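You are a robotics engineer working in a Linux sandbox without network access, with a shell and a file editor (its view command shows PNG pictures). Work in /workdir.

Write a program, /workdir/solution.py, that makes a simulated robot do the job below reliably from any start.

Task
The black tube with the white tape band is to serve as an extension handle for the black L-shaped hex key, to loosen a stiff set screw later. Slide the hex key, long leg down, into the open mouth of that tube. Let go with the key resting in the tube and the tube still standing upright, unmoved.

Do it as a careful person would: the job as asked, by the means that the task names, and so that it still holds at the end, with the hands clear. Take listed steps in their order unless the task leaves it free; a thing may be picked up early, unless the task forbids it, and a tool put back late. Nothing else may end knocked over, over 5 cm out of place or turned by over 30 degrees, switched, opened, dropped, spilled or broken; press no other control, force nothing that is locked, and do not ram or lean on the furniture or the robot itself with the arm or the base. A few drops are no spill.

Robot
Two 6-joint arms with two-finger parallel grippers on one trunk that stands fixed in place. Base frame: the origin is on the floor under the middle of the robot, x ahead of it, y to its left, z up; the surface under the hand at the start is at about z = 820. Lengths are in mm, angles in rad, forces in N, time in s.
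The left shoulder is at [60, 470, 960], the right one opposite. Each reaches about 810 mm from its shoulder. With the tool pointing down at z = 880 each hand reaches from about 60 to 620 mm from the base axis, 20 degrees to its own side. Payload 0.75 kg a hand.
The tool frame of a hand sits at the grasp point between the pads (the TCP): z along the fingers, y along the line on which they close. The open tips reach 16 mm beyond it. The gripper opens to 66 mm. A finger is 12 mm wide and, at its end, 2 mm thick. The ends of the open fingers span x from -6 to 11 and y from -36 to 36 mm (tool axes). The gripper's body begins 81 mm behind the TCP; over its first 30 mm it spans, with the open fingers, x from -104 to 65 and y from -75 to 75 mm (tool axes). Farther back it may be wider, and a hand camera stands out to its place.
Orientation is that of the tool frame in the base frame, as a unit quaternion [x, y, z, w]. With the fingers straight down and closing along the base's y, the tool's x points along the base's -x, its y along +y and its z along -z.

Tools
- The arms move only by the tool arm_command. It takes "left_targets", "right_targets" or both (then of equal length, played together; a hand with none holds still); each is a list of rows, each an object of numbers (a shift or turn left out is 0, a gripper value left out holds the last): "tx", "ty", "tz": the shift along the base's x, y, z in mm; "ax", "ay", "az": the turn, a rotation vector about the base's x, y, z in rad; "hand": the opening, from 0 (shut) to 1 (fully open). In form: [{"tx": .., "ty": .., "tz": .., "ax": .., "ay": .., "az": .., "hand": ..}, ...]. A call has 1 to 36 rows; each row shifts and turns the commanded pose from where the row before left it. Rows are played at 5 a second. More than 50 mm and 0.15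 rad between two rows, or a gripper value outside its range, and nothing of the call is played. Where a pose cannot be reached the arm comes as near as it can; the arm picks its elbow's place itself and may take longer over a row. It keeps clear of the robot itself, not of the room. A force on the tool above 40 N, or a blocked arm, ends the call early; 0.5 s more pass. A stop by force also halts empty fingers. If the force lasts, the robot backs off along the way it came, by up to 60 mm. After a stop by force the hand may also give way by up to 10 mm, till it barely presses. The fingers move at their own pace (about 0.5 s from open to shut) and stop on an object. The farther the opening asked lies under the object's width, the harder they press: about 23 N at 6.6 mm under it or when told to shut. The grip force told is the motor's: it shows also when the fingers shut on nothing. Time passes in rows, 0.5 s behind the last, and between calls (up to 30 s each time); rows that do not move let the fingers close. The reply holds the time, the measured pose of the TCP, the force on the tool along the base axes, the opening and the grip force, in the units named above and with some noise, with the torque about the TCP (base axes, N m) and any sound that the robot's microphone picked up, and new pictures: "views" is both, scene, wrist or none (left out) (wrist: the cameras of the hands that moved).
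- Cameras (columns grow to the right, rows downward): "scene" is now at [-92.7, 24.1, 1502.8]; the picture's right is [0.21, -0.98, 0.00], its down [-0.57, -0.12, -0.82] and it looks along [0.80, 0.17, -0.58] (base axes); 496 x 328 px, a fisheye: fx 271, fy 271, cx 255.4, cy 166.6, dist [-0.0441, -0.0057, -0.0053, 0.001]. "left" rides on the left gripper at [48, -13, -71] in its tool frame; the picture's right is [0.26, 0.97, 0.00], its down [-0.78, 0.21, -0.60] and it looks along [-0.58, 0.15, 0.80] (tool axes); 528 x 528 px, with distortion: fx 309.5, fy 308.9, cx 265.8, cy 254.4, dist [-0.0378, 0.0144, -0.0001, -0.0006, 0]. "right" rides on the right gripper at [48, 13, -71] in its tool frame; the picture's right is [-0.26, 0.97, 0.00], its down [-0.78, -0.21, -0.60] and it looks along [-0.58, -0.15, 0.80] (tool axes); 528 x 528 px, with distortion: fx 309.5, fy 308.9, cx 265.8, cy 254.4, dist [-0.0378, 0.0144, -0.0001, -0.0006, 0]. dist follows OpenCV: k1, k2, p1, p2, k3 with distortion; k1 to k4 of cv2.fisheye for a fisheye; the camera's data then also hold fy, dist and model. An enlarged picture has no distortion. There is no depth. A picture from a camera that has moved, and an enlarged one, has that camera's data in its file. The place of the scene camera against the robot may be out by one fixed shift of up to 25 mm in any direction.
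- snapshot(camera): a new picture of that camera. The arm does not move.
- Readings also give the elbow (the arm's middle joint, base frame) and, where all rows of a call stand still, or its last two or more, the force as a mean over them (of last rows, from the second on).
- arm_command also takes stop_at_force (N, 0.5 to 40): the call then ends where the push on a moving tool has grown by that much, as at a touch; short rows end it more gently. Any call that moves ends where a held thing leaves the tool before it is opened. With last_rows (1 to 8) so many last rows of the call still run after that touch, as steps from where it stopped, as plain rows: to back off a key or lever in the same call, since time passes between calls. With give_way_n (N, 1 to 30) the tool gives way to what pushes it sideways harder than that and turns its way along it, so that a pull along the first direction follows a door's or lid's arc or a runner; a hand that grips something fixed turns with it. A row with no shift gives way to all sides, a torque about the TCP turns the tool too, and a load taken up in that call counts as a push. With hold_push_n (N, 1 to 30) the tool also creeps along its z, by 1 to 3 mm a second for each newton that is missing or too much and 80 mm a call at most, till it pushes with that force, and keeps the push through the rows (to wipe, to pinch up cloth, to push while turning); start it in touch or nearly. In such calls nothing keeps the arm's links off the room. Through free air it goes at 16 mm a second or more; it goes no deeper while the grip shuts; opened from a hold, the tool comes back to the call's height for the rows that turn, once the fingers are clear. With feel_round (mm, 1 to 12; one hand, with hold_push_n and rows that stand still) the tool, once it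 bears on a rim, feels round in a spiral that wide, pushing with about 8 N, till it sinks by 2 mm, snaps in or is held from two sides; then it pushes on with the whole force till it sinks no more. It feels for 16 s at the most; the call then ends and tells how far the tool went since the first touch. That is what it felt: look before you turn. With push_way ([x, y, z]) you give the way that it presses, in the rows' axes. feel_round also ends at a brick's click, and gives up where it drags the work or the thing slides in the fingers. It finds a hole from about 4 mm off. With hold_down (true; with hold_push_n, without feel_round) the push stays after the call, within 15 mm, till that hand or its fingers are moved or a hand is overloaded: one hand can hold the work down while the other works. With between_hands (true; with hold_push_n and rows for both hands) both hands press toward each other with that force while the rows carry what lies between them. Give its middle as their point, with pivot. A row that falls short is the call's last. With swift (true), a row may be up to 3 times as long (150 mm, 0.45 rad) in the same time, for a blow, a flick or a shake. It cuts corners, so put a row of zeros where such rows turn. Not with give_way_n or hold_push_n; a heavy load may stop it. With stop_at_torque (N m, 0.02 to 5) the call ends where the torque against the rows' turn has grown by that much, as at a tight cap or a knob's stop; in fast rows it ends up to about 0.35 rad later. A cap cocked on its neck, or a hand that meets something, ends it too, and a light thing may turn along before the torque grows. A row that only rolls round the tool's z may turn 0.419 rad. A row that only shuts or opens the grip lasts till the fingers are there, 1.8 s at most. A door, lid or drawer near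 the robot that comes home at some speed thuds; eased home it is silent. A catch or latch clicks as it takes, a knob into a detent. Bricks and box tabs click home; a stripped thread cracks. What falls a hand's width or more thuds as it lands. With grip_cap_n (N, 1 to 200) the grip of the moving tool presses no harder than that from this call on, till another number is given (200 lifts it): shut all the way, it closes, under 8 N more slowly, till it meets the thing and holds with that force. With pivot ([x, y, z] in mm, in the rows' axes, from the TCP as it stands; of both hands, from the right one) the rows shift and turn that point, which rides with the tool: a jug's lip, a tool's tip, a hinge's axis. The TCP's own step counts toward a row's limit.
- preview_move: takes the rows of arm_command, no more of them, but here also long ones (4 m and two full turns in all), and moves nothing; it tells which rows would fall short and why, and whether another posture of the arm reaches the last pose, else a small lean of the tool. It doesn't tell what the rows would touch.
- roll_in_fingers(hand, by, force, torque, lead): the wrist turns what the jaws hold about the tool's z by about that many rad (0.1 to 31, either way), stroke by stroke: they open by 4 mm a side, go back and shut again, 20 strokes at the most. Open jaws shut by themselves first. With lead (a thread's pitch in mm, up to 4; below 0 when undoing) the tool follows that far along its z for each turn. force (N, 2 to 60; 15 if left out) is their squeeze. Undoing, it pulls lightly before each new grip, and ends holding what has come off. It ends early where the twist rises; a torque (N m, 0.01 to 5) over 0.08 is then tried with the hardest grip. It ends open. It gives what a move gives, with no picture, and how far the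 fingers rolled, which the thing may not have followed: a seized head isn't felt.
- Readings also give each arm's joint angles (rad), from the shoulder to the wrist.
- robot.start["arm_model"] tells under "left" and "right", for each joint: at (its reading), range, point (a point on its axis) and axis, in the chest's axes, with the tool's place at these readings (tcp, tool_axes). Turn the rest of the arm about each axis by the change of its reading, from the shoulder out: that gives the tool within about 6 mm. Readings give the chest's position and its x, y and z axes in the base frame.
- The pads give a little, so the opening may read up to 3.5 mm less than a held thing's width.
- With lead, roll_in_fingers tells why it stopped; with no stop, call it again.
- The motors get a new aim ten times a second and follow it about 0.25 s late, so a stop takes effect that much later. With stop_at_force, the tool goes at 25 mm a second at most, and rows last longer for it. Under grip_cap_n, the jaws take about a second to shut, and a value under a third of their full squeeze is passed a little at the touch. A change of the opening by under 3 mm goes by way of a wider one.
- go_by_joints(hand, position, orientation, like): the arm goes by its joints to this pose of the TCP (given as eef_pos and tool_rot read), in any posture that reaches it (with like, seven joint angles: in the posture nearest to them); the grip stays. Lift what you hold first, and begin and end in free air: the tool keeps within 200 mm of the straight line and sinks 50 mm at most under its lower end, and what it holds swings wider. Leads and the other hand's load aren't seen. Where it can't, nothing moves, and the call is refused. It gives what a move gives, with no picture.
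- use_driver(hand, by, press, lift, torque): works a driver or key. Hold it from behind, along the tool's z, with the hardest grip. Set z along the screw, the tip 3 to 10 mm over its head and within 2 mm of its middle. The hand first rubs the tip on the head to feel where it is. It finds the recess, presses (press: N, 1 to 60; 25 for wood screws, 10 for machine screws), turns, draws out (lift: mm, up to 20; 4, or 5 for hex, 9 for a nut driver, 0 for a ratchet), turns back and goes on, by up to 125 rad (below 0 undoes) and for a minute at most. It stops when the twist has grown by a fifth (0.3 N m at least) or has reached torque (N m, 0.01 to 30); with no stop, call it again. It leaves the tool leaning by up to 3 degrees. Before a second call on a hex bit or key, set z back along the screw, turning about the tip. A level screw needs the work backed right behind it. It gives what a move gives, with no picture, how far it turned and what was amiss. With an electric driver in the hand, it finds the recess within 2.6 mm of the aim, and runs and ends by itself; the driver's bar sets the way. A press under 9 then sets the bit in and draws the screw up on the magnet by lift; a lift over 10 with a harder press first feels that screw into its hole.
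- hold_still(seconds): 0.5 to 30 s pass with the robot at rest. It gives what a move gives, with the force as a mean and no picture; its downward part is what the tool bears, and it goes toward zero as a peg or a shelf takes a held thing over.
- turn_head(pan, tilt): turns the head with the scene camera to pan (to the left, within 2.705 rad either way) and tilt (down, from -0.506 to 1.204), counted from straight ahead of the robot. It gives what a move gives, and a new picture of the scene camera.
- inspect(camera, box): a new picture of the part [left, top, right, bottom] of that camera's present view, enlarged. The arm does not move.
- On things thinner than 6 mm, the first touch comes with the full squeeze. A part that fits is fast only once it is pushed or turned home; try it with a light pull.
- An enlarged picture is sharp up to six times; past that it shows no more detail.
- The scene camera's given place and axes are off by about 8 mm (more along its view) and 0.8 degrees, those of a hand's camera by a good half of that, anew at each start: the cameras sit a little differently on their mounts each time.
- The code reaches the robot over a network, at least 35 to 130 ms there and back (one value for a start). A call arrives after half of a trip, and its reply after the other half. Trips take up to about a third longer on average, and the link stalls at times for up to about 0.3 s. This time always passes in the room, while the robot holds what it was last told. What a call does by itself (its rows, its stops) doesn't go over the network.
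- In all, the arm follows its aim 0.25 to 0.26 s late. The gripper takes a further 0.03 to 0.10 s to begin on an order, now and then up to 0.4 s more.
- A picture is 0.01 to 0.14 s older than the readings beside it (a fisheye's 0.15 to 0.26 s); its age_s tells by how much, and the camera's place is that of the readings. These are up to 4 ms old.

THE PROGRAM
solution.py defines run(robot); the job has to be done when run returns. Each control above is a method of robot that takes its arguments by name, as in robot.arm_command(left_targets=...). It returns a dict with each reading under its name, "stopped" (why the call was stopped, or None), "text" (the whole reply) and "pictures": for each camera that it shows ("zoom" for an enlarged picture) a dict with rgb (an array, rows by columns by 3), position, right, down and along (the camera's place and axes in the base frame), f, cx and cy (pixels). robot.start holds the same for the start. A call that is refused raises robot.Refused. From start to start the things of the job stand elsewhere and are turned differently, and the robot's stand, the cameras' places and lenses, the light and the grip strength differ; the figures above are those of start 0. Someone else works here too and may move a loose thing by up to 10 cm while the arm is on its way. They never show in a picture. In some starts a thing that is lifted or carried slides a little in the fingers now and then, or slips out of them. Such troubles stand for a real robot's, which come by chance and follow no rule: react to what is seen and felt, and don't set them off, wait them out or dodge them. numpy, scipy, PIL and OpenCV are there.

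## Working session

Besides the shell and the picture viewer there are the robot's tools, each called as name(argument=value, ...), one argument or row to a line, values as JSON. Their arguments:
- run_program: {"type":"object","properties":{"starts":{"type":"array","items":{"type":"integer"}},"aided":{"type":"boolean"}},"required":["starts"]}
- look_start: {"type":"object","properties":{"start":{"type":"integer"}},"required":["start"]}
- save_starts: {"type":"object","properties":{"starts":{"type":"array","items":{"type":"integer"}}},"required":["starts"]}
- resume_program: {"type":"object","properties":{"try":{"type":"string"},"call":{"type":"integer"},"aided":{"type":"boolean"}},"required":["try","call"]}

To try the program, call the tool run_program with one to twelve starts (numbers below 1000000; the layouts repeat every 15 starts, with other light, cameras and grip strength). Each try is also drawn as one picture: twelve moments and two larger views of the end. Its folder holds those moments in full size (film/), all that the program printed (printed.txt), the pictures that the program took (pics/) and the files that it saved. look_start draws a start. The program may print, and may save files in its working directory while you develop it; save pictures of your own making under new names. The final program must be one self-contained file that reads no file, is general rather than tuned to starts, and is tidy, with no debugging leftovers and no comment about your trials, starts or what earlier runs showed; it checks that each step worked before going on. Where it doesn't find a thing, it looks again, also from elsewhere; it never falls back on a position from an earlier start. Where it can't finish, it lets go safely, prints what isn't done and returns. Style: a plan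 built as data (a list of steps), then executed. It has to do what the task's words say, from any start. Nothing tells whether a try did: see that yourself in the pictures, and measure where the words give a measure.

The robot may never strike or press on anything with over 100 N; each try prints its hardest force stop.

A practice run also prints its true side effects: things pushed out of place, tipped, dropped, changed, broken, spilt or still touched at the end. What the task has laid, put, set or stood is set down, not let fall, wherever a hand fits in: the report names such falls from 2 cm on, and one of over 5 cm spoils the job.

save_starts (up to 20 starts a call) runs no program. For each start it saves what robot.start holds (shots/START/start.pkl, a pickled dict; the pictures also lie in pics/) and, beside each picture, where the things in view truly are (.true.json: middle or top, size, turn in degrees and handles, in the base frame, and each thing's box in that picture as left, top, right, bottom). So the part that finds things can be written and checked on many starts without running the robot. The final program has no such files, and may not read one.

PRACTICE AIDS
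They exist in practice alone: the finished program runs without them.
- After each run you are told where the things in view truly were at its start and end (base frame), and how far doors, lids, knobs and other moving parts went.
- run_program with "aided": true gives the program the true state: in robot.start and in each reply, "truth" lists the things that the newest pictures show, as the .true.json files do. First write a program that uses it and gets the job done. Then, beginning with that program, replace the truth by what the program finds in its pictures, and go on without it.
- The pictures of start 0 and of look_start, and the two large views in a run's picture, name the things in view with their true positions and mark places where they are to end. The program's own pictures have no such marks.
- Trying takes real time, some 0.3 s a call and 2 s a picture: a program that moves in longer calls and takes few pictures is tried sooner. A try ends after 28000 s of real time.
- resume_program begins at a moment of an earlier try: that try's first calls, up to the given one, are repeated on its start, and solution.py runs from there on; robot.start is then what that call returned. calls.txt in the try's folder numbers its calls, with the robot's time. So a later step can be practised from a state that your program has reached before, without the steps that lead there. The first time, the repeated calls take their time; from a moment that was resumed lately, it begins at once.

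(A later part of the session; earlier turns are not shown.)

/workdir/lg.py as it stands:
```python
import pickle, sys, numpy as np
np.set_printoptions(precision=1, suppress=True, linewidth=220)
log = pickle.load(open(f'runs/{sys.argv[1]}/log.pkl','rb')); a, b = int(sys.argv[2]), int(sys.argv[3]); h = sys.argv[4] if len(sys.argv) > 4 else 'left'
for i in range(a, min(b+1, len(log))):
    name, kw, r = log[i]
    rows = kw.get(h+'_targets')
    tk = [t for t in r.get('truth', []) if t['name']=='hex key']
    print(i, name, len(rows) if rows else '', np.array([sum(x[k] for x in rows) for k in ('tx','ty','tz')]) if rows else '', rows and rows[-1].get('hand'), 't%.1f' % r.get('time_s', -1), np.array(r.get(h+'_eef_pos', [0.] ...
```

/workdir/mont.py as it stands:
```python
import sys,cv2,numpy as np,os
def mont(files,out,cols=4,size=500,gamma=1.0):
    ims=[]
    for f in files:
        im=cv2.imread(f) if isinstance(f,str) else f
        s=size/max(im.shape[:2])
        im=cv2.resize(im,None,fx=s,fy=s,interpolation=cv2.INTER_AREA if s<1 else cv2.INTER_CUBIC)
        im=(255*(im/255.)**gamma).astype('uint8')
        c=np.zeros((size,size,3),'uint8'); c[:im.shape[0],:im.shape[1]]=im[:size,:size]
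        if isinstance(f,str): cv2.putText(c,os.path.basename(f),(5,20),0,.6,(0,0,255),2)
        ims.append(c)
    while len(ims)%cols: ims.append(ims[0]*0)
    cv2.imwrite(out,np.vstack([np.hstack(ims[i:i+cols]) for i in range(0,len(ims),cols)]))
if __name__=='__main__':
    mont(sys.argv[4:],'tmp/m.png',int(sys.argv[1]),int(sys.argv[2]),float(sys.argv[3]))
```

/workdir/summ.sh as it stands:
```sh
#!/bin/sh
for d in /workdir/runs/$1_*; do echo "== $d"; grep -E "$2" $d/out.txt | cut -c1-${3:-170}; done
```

run_program(
  starts=[32,33,34,35,36,37,38,39,40,41,42,43],
)

```text
start 32: the program ran to its end; ended at 74 s after 51 calls; force stops 0; side effects: none; picture: runs/028_start32/film.png
truly, at the start (base frame, mm): hex key middle [343.0, 117.0, 822.0], turned 126.0 degrees; short tube top [376.0, -3.0, 831.0], turned -70.0 degrees; white-taped tube middle [376.0, -3.0, 896.0], turned -70.0 degrees
truly, at the end (base frame, mm): hex key middle [396.0, -8.0, 931.0], turned 158.0 degrees; short tube top [376.0, -3.0, 831.0], turned -70.0 degrees; red cap middle [361.0, 629.0, 830.0], turned -90.0 degrees; gauge plunger middle [600.0, -500.0, 1096.0], slid to -0.0 (shut 0.0, open 45.0); red cap middle [361.0, 675.0, 830.0], turned -90.0 degrees; red cap middle [408.0, 655.0, 830.0], turned -90.0 degrees; cap tray middle [385.0, 675.0, 829.0], turned -90.0 degrees; red cap middle [361.0, 721.0, 830.0], turned -90.0 degrees; red cap middle [408.0, 701.0, 830.0], turned -90.0 degrees; check scale middle [385.0, -730.0, 829.0], turned -90.0 degrees; red cap middle [611.0, -642.0, 987.0], turned -90.0 degrees; check scale tare button middle [299.0, -785.0, 839.0], slid to -0.0 (shut 0.0, open 2.0); capped black tube middle [611.0, -642.0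, 908.0], turned -90.0 degrees; red cap middle [611.0, -704.0, 987.0], turned -20.0 degrees
truly, parts that move: gauge plunger slides from 0 (shut) to 45 (open) mm: -0 at the start, -0 to -0 on the way, -0 at the end; reset button slides from 0 (shut) to 4 (open) mm: -0 at the start, -0 to -0 on the way, -0 at the end; check scale tare button slides from 0 (shut) to 2 (open) mm: -0 at the start, -0 to -0 on the way, -0 at the end

start 33: the program ran to its end; ended at 125 s after 91 calls; force stops 0; side effects: none; picture: runs/028_start33/film.png
truly, at the start (base frame, mm): hex key middle [370.0, 273.0, 822.0], turned -16.0 degrees; short tube top [409.0, -141.0, 831.0], turned -174.0 degrees; white-taped tube middle [409.0, -141.0, 896.0], turned -174.0 degrees; gauge plunger middle [550.0, -450.0, 1096.0], slid to -0.0 (shut 0.0, open 45.0)
truly, at the end (base frame, mm): hex key middle [429.0, -140.0, 931.0], turned 176.0 degrees; short tube top [409.0, -141.0, 831.0], turned -174.0 degrees; gauge plunger middle [550.0, -450.0, 1096.0], slid to -0.0 (shut 0.0, open 45.0); red cap middle [311.0, 679.0, 830.0], turned -90.0 degrees; red cap middle [561.0, -592.0, 987.0], turned -90.0 degrees; check scale middle [335.0, -680.0, 829.0], turned -90.0 degrees; red cap middle [358.0, 705.0, 830.0], turned -90.0 degrees; red cap middle [311.0, 725.0, 830.0], turned -90.0 degrees; check scale tare button middle [249.0, -735.0, 839.0], slid to -0.0 (shut 0.0, open 2.0); red cap middle [561.0, -654.0, 987.0], turned -20.0 degrees; cap tray middle [335.0, 725.0, 829.0], turned -90.0 degrees; capped black tube middle [561.0, -592.0, 908.0], turned -90.0 degrees; red cap middle [358.0, 751.0, 830.0], turned -90.0 degrees; white-taped tube middle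 [409.0, -141.0, 896.0], turned -174.0 degrees; red cap middle [311.0, 771.0, 830.0], turned -90.0 degrees; capped black tube middle [561.0, -654.0, 908.0], turned -20.0 degrees
truly, parts that move: gauge plunger slides from 0 (shut) to 45 (open) mm: -0 at the start, -0 to -0 on the way, -0 at the end; emergency stop button slides from 0 (shut) to 8 (open) mm: 0 at the start, 0 to 0 on the way, 0 at the end; outfeed guard slides from 0 (shut) to 380 (open) mm: 0 at the start, 0 to 0 on the way, 0 at the end; reset button slides from 0 (shut) to 4 (open) mm: -0 at the start, -0 to -0 on the way, -0 at the end; check scale tare button slides from 0 (shut) to 2 (open) mm: -0 at the start, -0 to -0 on the way, -0 at the end

start 34: the program ran to its end; ended at 74 s after 53 calls; force stops 0; side effects: none; picture: runs/028_start34/film.png
truly, at the start (base frame, mm): hex key middle [381.0, 233.0, 822.0], turned -31.0 degrees; short tube top [539.0, -46.0, 831.0], turned -84.0 degrees; white-taped tube middle [539.0, -46.0, 896.0], turned -84.0 degrees
truly, at the end (base frame, mm): hex key middle [556.0, -33.0, 931.0], turned -148.0 degrees; short tube top [539.0, -46.0, 831.0], turned -84.0 degrees; red cap middle [361.0, 629.0, 830.0], turned -90.0 degrees; red cap middle [361.0, 675.0, 830.0], turned -90.0 degrees; gauge plunger middle [600.0, -500.0, 1096.0], slid to -0.0 (shut 0.0, open 45.0); red cap middle [408.0, 655.0, 830.0], turned -90.0 degrees; cap tray middle [385.0, 675.0, 829.0], turned -90.0 degrees; red cap middle [361.0, 721.0, 830.0], turned -90.0 degrees; red cap middle [408.0, 701.0, 830.0], turned -90.0 degrees; check scale middle [385.0, -730.0, 829.0], turned -90.0 degrees; red cap middle [611.0, -642.0, 987.0],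 turned -90.0 degrees; check scale tare button middle [299.0, -785.0, 839.0], slid to -0.0 (shut 0.0, open 2.0); capped black tube middle [611.0, -642.0, 908.0], turned -90.0 degrees; red cap middle [611.0, -704.0, 987.0], turned -20.0 degrees
truly, parts that move: gauge plunger slides from 0 (shut) to 45 (open) mm: -0 at the start, -0 to -0 on the way, -0 at the end; reset button slides from 0 (shut) to 4 (open) mm: -0 at the start, -0 to -0 on the way, -0 at the end; check scale tare button slides from 0 (shut) to 2 (open) mm: -0 at the start, -0 to -0 on the way, -0 at the end

start 35: the program ran to its end; ended at 229 s after 171 calls; force stops 0; side effects: none; picture: runs/028_start35/film.png
truly, at the start (base frame, mm): hex key middle [447.0, 214.0, 822.0], turned -161.0 degrees; short tube top [418.0, 129.0, 831.0], turned 77.0 degrees; white-taped tube middle [418.0, 129.0, 896.0], turned 77.0 degrees
truly, at the end (base frame, mm): hex key middle [398.0, 132.0, 931.0], turned -11.0 degrees; short tube top [418.0, 129.0, 831.0], turned 77.0 degrees; red cap middle [361.0, 679.0, 830.0], turned -90.0 degrees; gauge plunger middle [600.0, -450.0, 1096.0], slid to -0.0 (shut 0.0, open 45.0); check scale middle [385.0, -680.0, 829.0], turned -90.0 degrees; red cap middle [361.0, 725.0, 830.0], turned -90.0 degrees; red cap middle [408.0, 705.0, 830.0], turned -90.0 degrees; check scale tare button middle [299.0, -735.0, 839.0], slid to -0.0 (shut 0.0, open 2.0); cap tray middle [385.0, 725.0, 829.0], turned -90.0 degrees; red cap middle [611.0, -592.0, 987.0], turned -90.0 degrees; white-taped tube middle [418.0, 129.0, 896.0], turned 77.0 degrees; red cap middle [408.0, 751.0, 830.0], turned -90.0 degrees; red cap middle [361.0, 771.0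, 830.0], turned -90.0 degrees; red cap middle [611.0, -654.0, 987.0], turned -20.0 degrees; capped black tube middle [611.0, -592.0, 908.0], turned -90.0 degrees
truly, parts that move: gauge plunger slides from 0 (shut) to 45 (open) mm: -0 at the start, -0 to -0 on the way, -0 at the end; reset button slides from 0 (shut) to 4 (open) mm: -0 at the start, -0 to -0 on the way, -0 at the end; emergency stop button slides from 0 (shut) to 8 (open) mm: 0 at the start, 0 to 0 on the way, 0 at the end; check scale tare button slides from 0 (shut) to 2 (open) mm: -0 at the start, -0 to -0 on the way, -0 at the end

start 36: the program ran to its end; ended at 166 s after 116 calls; force stops 0; side effects: none; picture: runs/028_start36/film.png
truly, at the start (base frame, mm): hex key middle [294.0, 21.0, 822.0], turned 57.0 degrees; short tube top [465.0, -178.0, 831.0], turned 142.0 degrees; white-taped tube middle [465.0, -178.0, 896.0], turned 142.0 degrees; red cap middle [561.0, -642.0, 987.0], turned -90.0 degrees; capped black tube middle [561.0, -642.0, 908.0], turned -90.0 degrees
truly, at the end (base frame, mm): hex key middle [484.0, -170.0, 931.0], turned -162.0 degrees; short tube top [465.0, -178.0, 831.0], turned 142.0 degrees; gauge plunger middle [550.0, -500.0, 1096.0], slid to -0.0 (shut 0.0, open 45.0); red cap middle [311.0, 629.0, 830.0], turned -90.0 degrees; red cap middle [358.0, 655.0, 830.0], turned -90.0 degrees; red cap middle [311.0, 675.0, 830.0], turned -90.0 degrees; cap tray middle [335.0, 675.0, 829.0], turned -90.0 degrees; red cap middle [358.0, 701.0, 830.0], turned -90.0 degrees; red cap middle [561.0, -642.0, 987.0], turned -90.0 degrees; red cap middle [311.0, 721.0, 830.0], turned -90.0 degrees; check scale middle [335.0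, -730.0, 829.0], turned -90.0 degrees; white-taped tube middle [465.0, -178.0, 896.0], turned 142.0 degrees; capped black tube middle [561.0, -642.0, 908.0], turned -90.0 degrees; red cap middle [561.0, -704.0, 987.0], turned -20.0 degrees; emergency stop button middle [607.0, 640.0, 905.0], slid to 0.0 (shut 0.0, open 8.0); capped black tube middle [561.0, -704.0, 908.0], turned -20.0 degrees
truly, parts that move: emergency stop button slides from 0 (shut) to 8 (open) mm: 0 at the start, 0 to 0 on the way, 0 at the end; check scale tare button slides from 0 (shut) to 2 (open) mm: -0 at the start, -0 to -0 on the way, -0 at the end; gauge plunger slides from 0 (shut) to 45 (open) mm: -0 at the start, -0 to -0 on the way, -0 at the end

start 37: the program ran to its end; ended at 117 s after 79 calls; force stops 0; side effects: none; picture: runs/028_start37/film.png
truly, at the start (base frame, mm): hex key middle [370.0, 143.0, 822.0], turned -3.0 degrees; short tube top [479.0, 132.0, 831.0], turned 6.0 degrees; white-taped tube middle [479.0, 132.0, 896.0], turned 6.0 degrees
truly, at the end (base frame, mm): hex key middle [494.0, 145.0, 931.0], turned -146.0 degrees; short tube top [479.0, 132.0, 831.0], turned 6.0 degrees; gauge plunger middle [600.0, -450.0, 1096.0], slid to -0.0 (shut 0.0, open 45.0); red cap middle [361.0, 679.0, 830.0], turned -90.0 degrees; check scale middle [385.0, -680.0, 829.0], turned -90.0 degrees; check scale tare button middle [299.0, -735.0, 839.0], slid to -0.0 (shut 0.0, open 2.0); red cap middle [361.0, 725.0, 830.0], turned -90.0 degrees; red cap middle [408.0, 705.0, 830.0], turned -90.0 degrees; red cap middle [611.0, -592.0, 987.0], turned -90.0 degrees; cap tray middle [385.0, 725.0, 829.0], turned -90.0 degrees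; red cap middle [361.0, 771.0, 830.0], turned -90.0 degrees; red cap middle [408.0, 751.0, 830.0], turned -90.0 degrees; red cap middle [611.0, -654.0, 987.0], turned -20.0 degrees; capped black tube middle [611.0, -592.0, 908.0], turned -90.0 degrees; white-taped tube middle [479.0, 132.0, 896.0], turned 6.0 degrees
truly, parts that move: gauge plunger slides from 0 (shut) to 45 (open) mm: -0 at the start, -0 to -0 on the way, -0 at the end; check scale tare button slides from 0 (shut) to 2 (open) mm: -0 at the start, -0 to -0 on the way, -0 at the end

start 38: the program ran to its end; ended at 75 s after 52 calls; force stops 0; side effects: none; picture: runs/028_start38/film.png
truly, at the start (base frame, mm): hex key middle [514.0, 182.0, 822.0], turned 173.0 degrees; short tube top [322.0, -21.0, 831.0], turned 92.0 degrees; white-taped tube middle [322.0, -21.0, 896.0], turned 92.0 degrees
truly, at the end (base frame, mm): hex key middle [340.0, -31.0, 931.0], turned 151.0 degrees; short tube top [322.0, -21.0, 831.0], turned 92.0 degrees; gauge plunger middle [550.0, -500.0, 1096.0], slid to -0.0 (shut 0.0, open 45.0); red cap middle [311.0, 629.0, 830.0], turned -90.0 degrees; red cap middle [358.0, 655.0, 830.0], turned -90.0 degrees; red cap middle [311.0, 675.0, 830.0], turned -90.0 degrees; cap tray middle [335.0, 675.0, 829.0], turned -90.0 degrees; red cap middle [358.0, 701.0, 830.0], turned -90.0 degrees; red cap middle [311.0, 721.0, 830.0], turned -90.0 degrees; red cap middle [561.0, -642.0, 987.0], turned -90.0 degrees; check scale middle [335.0, -730.0, 829.0], turned -90.0 degrees; capped black tube middle [561.0, -642.0, 908.0], turned -90.0 degrees; red cap middle [561.0, -704.0, 987.0], turned -20.0 degrees; emergency stop button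 middle [607.0, 640.0, 905.0], slid to 0.0 (shut 0.0, open 8.0); rubber stamp middle [440.0, 772.0, 859.0], turned -90.0 degrees; capped black tube middle [561.0, -704.0, 908.0], turned -20.0 degrees
truly, parts that move: emergency stop button slides from 0 (shut) to 8 (open) mm: 0 at the start, 0 to 0 on the way, 0 at the end; gauge plunger slides from 0 (shut) to 45 (open) mm: -0 at the start, -0 to -0 on the way, -0 at the end

start 39: the program ran to its end; ended at 124 s after 92 calls; force stops 0; side effects: none; picture: runs/028_start39/film.png
truly, at the start (base frame, mm): hex key middle [546.0, 147.0, 822.0], turned -9.0 degrees; short tube top [433.0, 5.0, 831.0], turned 49.0 degrees; white-taped tube middle [433.0, 5.0, 896.0], turned 49.0 degrees
truly, at the end (base frame, mm): hex key middle [452.0, 11.0, 931.0], turned -171.0 degrees; short tube top [433.0, 5.0, 831.0], turned 49.0 degrees; gauge plunger middle [600.0, -450.0, 1096.0], slid to -0.0 (shut 0.0, open 45.0); red cap middle [361.0, 679.0, 830.0], turned -90.0 degrees; check scale middle [385.0, -680.0, 829.0], turned -90.0 degrees; check scale tare button middle [299.0, -735.0, 839.0], slid to -0.0 (shut 0.0, open 2.0); red cap middle [361.0, 725.0, 830.0], turned -90.0 degrees; red cap middle [408.0, 705.0, 830.0], turned -90.0 degrees; cap tray middle [385.0, 725.0, 829.0], turned -90.0 degrees; red cap middle [611.0, -592.0, 987.0], turned -90.0 degrees; red cap middle [408.0, 751.0, 830.0], turned -90.0 degrees; red cap middle [361.0, 771.0, 830.0], turned -90.0 degrees; red cap middle [611.0, -654.0, 987.0], turned -20.0 degrees; capped black tube middle [611.0, -592.0, 908.0], turned -90.0 degrees
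truly, parts that move: gauge plunger slides from 0 (shut) to 45 (open) mm: -0 at the start, -0 to -0 on the way, -0 at the end; check scale tare button slides from 0 (shut) to 2 (open) mm: -0 at the start, -0 to -0 on the way, -0 at the end

start 40: the program ran to its end; ended at 123 s after 88 calls; force stops 0; side effects: none; picture: runs/028_start40/film.png
truly, at the start (base frame, mm): hex key middle [404.0, 237.0, 822.0], turned 43.0 degrees; short tube top [436.0, -158.0, 831.0], turned 151.0 degrees; white-taped tube middle [436.0, -158.0, 896.0], turned 151.0 degrees; gauge plunger middle [550.0, -500.0, 1096.0], slid to -0.0 (shut 0.0, open 45.0)
truly, at the end (base frame, mm): hex key middle [456.0, -155.0, 931.0], turned -177.0 degrees; short tube top [436.0, -158.0, 831.0], turned 151.0 degrees; gauge plunger middle [550.0, -500.0, 1096.0], slid to -0.0 (shut 0.0, open 45.0); red cap middle [311.0, 629.0, 830.0], turned -90.0 degrees; red cap middle [358.0, 655.0, 830.0], turned -90.0 degrees; red cap middle [311.0, 675.0, 830.0], turned -90.0 degrees; cap tray middle [335.0, 675.0, 829.0], turned -90.0 degrees; red cap middle [358.0, 701.0, 830.0], turned -90.0 degrees; red cap middle [311.0, 721.0, 830.0], turned -90.0 degrees; red cap middle [561.0, -642.0, 987.0], turned -90.0 degrees; check scale middle [335.0, -730.0, 829.0], turned -90.0 degrees; white-taped tube middle [436.0, -158.0, 896.0], turned 151.0 degrees; capped black tube middle [561.0, -642.0, 908.0], turned -90.0 degrees; red cap middle [561.0, -704.0, 987.0], turned -20.0 degrees; emergency stop button middle [607.0, 640.0, 905.0], slid to 0.0 (shut 0.0, open 8.0); rubber stamp middle [440.0, 772.0, 859.0], turned -90.0 degrees
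truly, parts that move: gauge plunger slides from 0 (shut) to 45 (open) mm: -0 at the start, -0 to -0 on the way, -0 at the end; emergency stop button slides from 0 (shut) to 8 (open) mm: 0 at the start, 0 to 0 on the way, 0 at the end

start 41: the program ran to its end; ended at 112 s after 67 calls; force stops 0; side effects: none; picture: runs/028_start41/film.png
truly, at the start (base frame, mm): hex key middle [318.0, 104.0, 822.0], turned 74.0 degrees; short tube top [506.0, -20.0, 831.0], turned 172.0 degrees; white-taped tube middle [506.0, -20.0, 896.0], turned 172.0 degrees; gauge plunger middle [550.0, -450.0, 1096.0], slid to -0.0 (shut 0.0, open 45.0)
truly, at the end (base frame, mm): hex key middle [524.0, -10.0, 931.0], turned -158.0 degrees; short tube top [506.0, -20.0, 831.0], turned 172.0 degrees; gauge plunger middle [550.0, -450.0, 1096.0], slid to -0.0 (shut 0.0, open 45.0); red cap middle [311.0, 679.0, 830.0], turned -90.0 degrees; red cap middle [561.0, -592.0, 987.0], turned -90.0 degrees; check scale middle [335.0, -680.0, 829.0], turned -90.0 degrees; red cap middle [358.0, 705.0, 830.0], turned -90.0 degrees; red cap middle [311.0, 725.0, 830.0], turned -90.0 degrees; cap tray middle [335.0, 725.0, 829.0], turned -90.0 degrees; red cap middle [561.0, -654.0, 987.0], turned -20.0 degrees; capped black tube middle [561.0, -592.0, 908.0], turned -90.0 degrees; red cap middle [358.0, 751.0, 830.0], turned -90.0 degrees; red cap middle [311.0, 771.0, 830.0], turned -90.0 degrees; capped black tube middle [561.0, -654.0, 908.0], turned -20.0 degrees; red cap middle [561.0, -716.0, 987.0], turned 50.0 degrees; green tube rack middle [530.0, -685.0, 850.0], turned -90.0 degrees
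truly, parts that move: gauge plunger slides from 0 (shut) to 45 (open) mm: -0 at the start, -0 to -0 on the way, -0 at the end

start 42: the program ran to its end; ended at 172 s after 119 calls; force stops 0; side effects: none; picture: runs/028_start42/film.png
truly, at the start (base frame, mm): hex key middle [468.0, 58.0, 822.0], turned 62.0 degrees; short tube top [420.0, -191.0, 831.0], turned 67.0 degrees; white-taped tube middle [420.0, -191.0, 896.0], turned 67.0 degrees; gauge plunger middle [550.0, -550.0, 1096.0], slid to -0.0 (shut 0.0, open 45.0)
truly, at the end (base frame, mm): hex key middle [441.0, -187.0, 931.0], turned -168.0 degrees; short tube top [420.0, -191.0, 831.0], turned 67.0 degrees; red cap middle [311.0, 579.0, 830.0], turned -90.0 degrees; gauge plunger middle [550.0, -550.0, 1096.0], slid to -0.0 (shut 0.0, open 45.0); red cap middle [311.0, 625.0, 830.0], turned -90.0 degrees; red cap middle [358.0, 605.0, 830.0], turned -90.0 degrees; cap tray middle [335.0, 625.0, 829.0], turned -90.0 degrees; red cap middle [358.0, 651.0, 830.0], turned -90.0 degrees; red cap middle [311.0, 671.0, 830.0], turned -90.0 degrees; white-taped tube middle [420.0, -191.0, 896.0], turned 67.0 degrees; red cap middle [561.0, -692.0, 987.0], turned -90.0 degrees; rubber stamp middle [440.0, 722.0, 859.0], turned -90.0 degrees; check scale middle [335.0, -780.0, 829.0], turned -90.0 degrees; emergency stop button middle [607.0, 590.0, 905.0], slid to 0.0 (shut 0.0, open 8.0); capped black tube middle [561.0, -692.0, 908.0], turned -90.0 degrees; red cap middle [561.0, -754.0, 987.0], turned -20.0 degrees
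truly, parts that move: gauge plunger slides from 0 (shut) to 45 (open) mm: -0 at the start, -0 to -0 on the way, -0 at the end; reset button slides from 0 (shut) to 4 (open) mm: -0 at the start, -0 to -0 on the way, -0 at the end; cycle button slides from 0 (shut) to 4 (open) mm: -0 at the start, -0 to -0 on the way, -0 at the end; emergency stop button slides from 0 (shut) to 8 (open) mm: 0 at the start, 0 to 0 on the way, 0 at the end

start 43: the program ran to its end; ended at 112 s after 79 calls; force stops 0; side effects: none; picture: runs/028_start43/film.png
truly, at the start (base frame, mm): hex key middle [478.0, 53.0, 822.0], turned 95.0 degrees; short tube top [397.0, 33.0, 831.0], turned -169.0 degrees; white-taped tube middle [397.0, 33.0, 896.0], turned -169.0 degrees
truly, at the end (base frame, mm): hex key middle [417.0, 36.0, 931.0], turned -176.0 degrees; short tube top [397.0, 33.0, 831.0], turned -169.0 degrees; red cap middle [361.0, 629.0, 830.0], turned -90.0 degrees; red cap middle [361.0, 675.0, 830.0], turned -90.0 degrees; gauge plunger middle [600.0, -500.0, 1096.0], slid to -0.0 (shut 0.0, open 45.0); red cap middle [408.0, 655.0, 830.0], turned -90.0 degrees; cap tray middle [385.0, 675.0, 829.0], turned -90.0 degrees; red cap middle [361.0, 721.0, 830.0], turned -90.0 degrees; red cap middle [408.0, 701.0, 830.0], turned -90.0 degrees; check scale middle [385.0, -730.0, 829.0], turned -90.0 degrees; red cap middle [611.0, -642.0, 987.0], turned -90.0 degrees; check scale tare button middle [299.0, -785.0, 839.0], slid to -0.0 (shut 0.0, open 2.0); capped black tube middle [611.0, -642.0, 908.0], turned -90.0 degrees; red cap middle [611.0, -704.0, 987.0], turned -20.0 degrees
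truly, parts that move: reset button slides from 0 (shut) to 4 (open) mm: -0 at the start, -0 to -0 on the way, -0 at the end; cycle button slides from 0 (shut) to 4 (open) mm: -0 at the start, -0 to -0 on the way, -0 at the end; gauge plunger slides from 0 (shut) to 45 (open) mm: -0 at the start, -0 to -0 on the way, -0 at the end; check scale tare button slides from 0 (shut) to 2 (open) mm: -0 at the start, -0 to -0 on the way, -0 at the end
```

```bash
cd /workdir && ./summ.sh 028 "^Setback|Done|Not done|not seen" 150; grep -h "watch" runs/028_start35/out.txt | cut -c1-110
```

```text
== /workdir/runs/028_start32
Done: the key hangs in the upright tube.
== /workdir/runs/028_start33
Setback at 'close in on the key': the key has been moved.
Done: the key hangs in the upright tube.
== /workdir/runs/028_start34
Done: the key hangs in the upright tube.
== /workdir/runs/028_start35
Setback at 'close in on the key': the key has been moved.
Setback at 'turn the key upright': stopped in row 27 (left hand): the held thing left the tool; the commanded pose is now the measured one.
Setback at 'take the key': the key is not in the fingers.
Setback at 'free the hands': stopped in row 1 (left hand): the held thing left the tool; the commanded pose is now the measured one.
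Done: the key hangs in the upright tube.
== /workdir/runs/028_start36
Setback at 'turn the key upright': stopped in row 15 (left hand): the held thing left the tool; the commanded pose is now the measured one.
Setback at 'close in on the key': the key has been moved.
Setback at 'take the key': the key is not in the fingers.
Setback at 'free the hands': stopped in row 1 (left hand): the held thing left the tool; the commanded pose is now the measured one.
Done: the key hangs in the upright tube.
== /workdir/runs/028_start37
Setback at 'shift the key if it lies awkwardly': stopped in row 12 (left hand): the held thing left the tool; the commanded pose is now the measured o
Done: the key hangs in the upright tube.
== /workdir/runs/028_start38
Done: the key hangs in the upright tube.
== /workdir/runs/028_start39
Setback at 'close in on the key': the key has been moved.
Done: the key hangs in the upright tube.
== /workdir/runs/028_start40
Setback at 'take the key': stopped in row 7 (left hand): the held thing left the tool; the commanded pose is now the measured one.
Setback at 'close in on the key': the key has been moved.
Done: the key hangs in the upright tube.
== /workdir/runs/028_start41
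Setback at 'check the result': the key lies on the bench.
Setback at 'check the result': the key lies on the bench.
Setback at 'check the result': the key lies on the bench.
Setback at 'check the result': the key lies on the bench.
Not done: the key is not known to rest in the tube; gave up at 'check the result'.
== /workdir/runs/028_start42
Setback at 'turn the key upright': the key is not seen in the fingers.
Done: the key hangs in the upright tube.
== /workdir/runs/028_start43
Done: the key hangs in the upright tube.
41 t54 watch - hyp 0/2 0.99 (105 101) w4.5 grip [ 35.1 -28.8  14.1] roll 0.1 piv 104.4 e-t [0. 0. 0.] tilt 0 N
44 t57 watch - hyp 1/2 0.99 (88 98) w4.5 grip [ 35.1 -28.6  16.2] roll 1.0 piv 91.0 e-t [0. 0. 0.] tilt 5 None
69 t84 watch T hyp 0/2 1.00 (106 103) w4.4 grip [ 3.1  0.1 14.1] roll 0.4 piv 0.3 e-t [0. 0. 0.] tilt 0 None
96 t122 watch - hyp 0/2 1.00 (140 136) w4.7 grip [35.2 28.9 14.4] roll -0.5 piv -140.4 e-t [0. 0. 0.] tilt 0 N
99 t126 watch - hyp 0/2 1.00 (143 138) w4.7 grip [35.3 28.8 14.5] roll -0.5 piv -146.4 e-t [0. 0. 0.] tilt 0 N
145 t184 watch - hyp 0/2 1.00 (101 96) w4.5 grip [ 2.9  0.1 14. ] roll -0.4 piv -0.1 e-t [0. 0. 0.] tilt 0 Non
149 t199 watch T hyp 1/2 0.97 (29 127) w4.5 grip [ 2.7  0.1 13.8] roll 6.2 piv -2.5 e-t [0. 0. 0.] tilt 84 Non
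152 t201 watch T hyp 0/2 0.92 (135 132) w4.5 grip [ 2.6  0.2 14.1] roll 6.5 piv -2.6 e-t [0. 0. 0.] tilt 89 No
155 t206 watch - hyp 0/2 0.89 (126 121) w4.5 grip [ 2.6  0.2 14.1] roll 6.7 piv -2.6 e-t [0. 0. 0.] tilt 90 No
158 t209 watch - hyp 0/2 0.82 (84 78) w4.5 grip [ 2.6  0.2 14.1] roll 6.7 piv -2.7 e-t [0. 0. 0.] tilt 90 None
161 t211 watch T hyp 0/2 0.76 (43 39) w4.5 grip [ 2.6  0.2 14. ] roll 6.8 piv -2.6 e-t [0. 0. 0.] tilt 90 None
164 t213 watch T hyp 0/2 1.00 (14 9) w4.5 grip [ 2.6  0.2 14. ] roll 6.7 piv -2.6 e-t [0. 0. 0.] tilt 90 None
```

```bash
cd /workdir && grep -A12 -m1 "check the result" runs/028_start41/out.txt | cut -c1-150; ls runs/028_start41/sees | tail -14 | tr '\n' ' '; echo; grep -B5 -A12 "not seen in the fingers" runs/028_start42/out.txt | cut -c1-170; ls runs/028_start42/sees | tr '\n' ' '; echo; grep -B4 -A3 "is not in the fingers" runs/028_start35/out.txt runs/028_start36/out.txt -h | cut -c1-150
```

```text
50 t81 STEP check the result
51 tube shift [ 0. -0. -0.]
51    fit6 30/30 1.00 6
52    fit52 59/62 0.95 3
Setback at 'check the result': the key lies on the bench.
52 t81 STEP free the hands
52 t81 STEP find the tube and the key
54    fit30 85/87 0.98 2
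54    fit52 47/49 0.96 3
55    fit6 30/30 1.00 11
55 found key [525.  -13.1 930.5] tube [507.9 -22. ] true None None
55 t81 STEP move the hands clear
55 t81 STEP check the result
051_head.jpg 052_head.jpg 054_head.jpg 055_head.jpg 056_head.jpg 057_head.jpg 059_head.jpg 060_head.jpg 061_head.jpg 062_head.jpg 064_head.jpg 065_head.jpg 066_head.jpg 067_head.jpg 
48 t63 STEP take the key
49 touch [-0.3  0.5 -0.3]
54 t69 watch - hyp 0/2 1.00 (140 132) w4.6 grip [ 3.5  0.  13.9] roll 0.2 piv 0.3 e-t [0. 0. 0.] tilt 1 None
54 t69 STEP shift the key if it lies awkwardly
54 t69 STEP turn the key upright
Setback at 'turn the key upright': the key is not seen in the fingers.
58 t80 STEP free the hands
68 t107 STEP find the tube and the key
70    fit30 99/100 0.99 2
70    fit52 105/105 1.00 3
70 found key [475.5 154.4 822.4] tube [ 425.  -186.3] true None None
70 t107 STEP hover over the key
74    fit52 105/105 1.00 3
74 hover left direct head hand [475. 154.] tube [ 425. -187.] true None None
74 t114 STEP close in on the key
85 take err [-1.7  1.2  7. ] off [-0.6 -0.1  0.3 -0.6 -1.6 -3. ]
85 t125 STEP take the key
86 touch [ 1.4 -1.5  0.4]
007_head.jpg 010_head.jpg 010_left.jpg 011_head.jpg 011_left.jpg 014_head.jpg 015_left.jpg 017_left.jpg 020_left.jpg 027_head.jpg 027_left.jpg 030_head.jpg 030_left.jpg 038_head.jpg 038_left.jpg 039_head.jpg 039_left.jpg 042_head.jpg 043_left.jpg 045_left.jpg 048_left.jpg 054_head.jpg 054_left.jpg 058_head.jpg 058_left.jpg 061_head.jpg 061_left.jpg 070_head.jpg 073_head.jpg 073_left.jpg 074_head.jpg 074_left.jpg 077_head.jpg 078_left.jpg 080_left.jpg 085_left.jpg 091_head.jpg 091_left.jpg 094_head.jpg 094_left.jpg 097_head.jpg 097_left.jpg 100_head.jpg 100_left.jpg 103_head.jpg 103_left.jpg 106_head.jpg 106_left.jpg 109_head.jpg 109_left.jpg 112_head.jpg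 112_left.jpg 116_head.jpg 118_head.jpg 119_head.jpg 
110 t144 STEP close in on the key
118 take err [0.1 0.9 7.8] off [-0.9 -0.2  0.1  4.4  1.1  1.5]
118 t151 STEP take the key
119 touch [0.3 0.4 0.1]
Setback at 'take the key': the key is not in the fingers.
122 t157 STEP free the hands
  #123 arm_command stopped in row 1 (left hand): the held thing left the tool; the commanded pose is now the measured one
Setback at 'free the hands': stopped in row 1 (left hand): the held thing left the tool; the commanded pose is now the measured one.
--
53 t77 STEP close in on the key
61 take err [ 0.1 -0.2  8.2] off [-1.3 -0.2  0.4  1.5 -0.3 -0.1]
61 t85 STEP take the key
62 touch [ 0.   1.  -0.5]
Setback at 'take the key': the key is not in the fingers.
65 t90 STEP free the hands
  #66 arm_command stopped in row 1 (left hand): the held thing left the tool; the commanded pose is now the measured one
Setback at 'free the hands': stopped in row 1 (left hand): the held thing left the tool; the commanded pose is now the measured one.
```

```bash
cd /workdir && python mont.py 3 520 1 runs/028_start41/sees/052_head.jpg runs/028_start42/sees/058_head.jpg runs/028_start42/sees/058_left.jpg runs/028_start42/sees/061_head.jpg runs/028_start42/sees/061_left.jpg runs/028_start41/sees/051_head.jpg; python lg.py 028_start42 54 68 | cut -c1-170; python lg.py 028_start36 61 68 | cut -c1-170
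```

```text
54 inspect   None t-1.0 [0.] F [0.] w None None [] [] 
55 arm_command 36 [-80.7 -39.3  29.5] None t77.8 [380.3  38.3 926.3] F [ 2.2 -2.2  3.4] w 4.5 22.8 [] [] 
56 arm_command 8 [ 5.7  5.9 22.1] None t80.1 [384.8  43.7 948.9] F [ 1.4 -3.8  4.8] w 4.5 22.7 [] [] 
57 snapshot   None t-1.0 [0.] F [0.] w None None [] [] 
58 inspect   None t-1.0 [0.] F [0.] w None None [] [] 
59 arm_command 15 [ 39.5  87.5 -60.7] None t89.9 [422.4 135.5 871. ] F [ 15.4 -13.8  -2.2] w 4.5 22.9 [] [] 
60 snapshot   None t-1.0 [0.] F [0.] w None None [] [] 
61 inspect   None t-1.0 [0.] F [0.] w None None [] [] 
62 arm_command 4 [ -1.1   3.3 -47.6] None t95.6 [424.9 135.3 846.2] F [ 3.  -3.3  6.8] w 4.4 23.0 [] [] 
63 arm_command 5 [ -2.1  -1.1 -12.2] None t97.2 [424.3 134.7 839.1] F [ 5.2 -5.4 12.4] w 4.4 23.3 [] [] 
64 arm_command 3 [ 0.9  1.  -2. ] None t98.5 [424.3 134.6 838.2] F [-1.2  0.8 11.6] w 4.4 22.4 [] [] 
65 arm_command 1 [ 4.7 -3.9 20.3] None t99.3 [424.  134.9 838.2] F [ 1.2 -3.5 -2.9] w 4.4 22.7 [] [] 
66 arm_command 2 [0. 0. 0.] 0.2727272727272727 t100.5 [423.6 135.9 837.2] F [ 11.3 -10.6  -0.5] w 17.9 0.2 [] [] 
67 arm_command 7 [-1.   0.9 72.5] None t102.5 [424.3 136.5 898.9] F [-1.3  0.1 -8.6] w 17.9 0.1 [] [] 
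68 arm_command 18 [-178.1  314.1  151.4] None t106.8 [ 252.7  443.5 1070.6] F [ 8.8 -1.9  5. ] w 17.9 0.0 [] [] 
61 snapshot   None t-1.0 [0.] F [0.] w None None [] [] 
62 arm_command 4 [  0.    0.  -10.9] None t86.3 [348.9   9.3 836.3] F [ 4.1 -6.9 11.4] w 18.3 1.2 [] [] 
63 arm_command 1 [ 2.5 -4.2 15.6] None t87.1 [348.8   9.5 836.4] F [  9.9 -15.2   3.5] w 18.4 0.9 [] [] 
64 arm_command 2 [0. 0. 0.] 0.0 t88.3 [348.5   9.3 836.4] F [ 2.5 -3.3  0.3] w 4.7 22.4 [] [] 
65 arm_command 7 [ 0.3 -1.  50.4] None t90.3 [349.    9.6 871.4] F [-1.3  0.5 -9.4] w 0.1 15.9 [] [] 
66 arm_command 8 [-2.4  4.1 60. ] None t91.1 [349.    9.4 872.9] F [ 4.4 -8.6  1.8] w 0.1 15.8 [] [] stopped in row 1 (left hand): the held thing left the tool; the comma
67 arm_command 27 [-91.9 441.8 213.8] None t97.1 [ 260.2  446.5 1091.2] F [ 2.3 -0.9 -8.5] w 0.1 16.1 [] [] 
68 go_by_joints   None t97.9 [ 259.6  447.4 1092.7] F [ 7.5 -2.3  3. ] w 0.1 15.6 [] [] 
```

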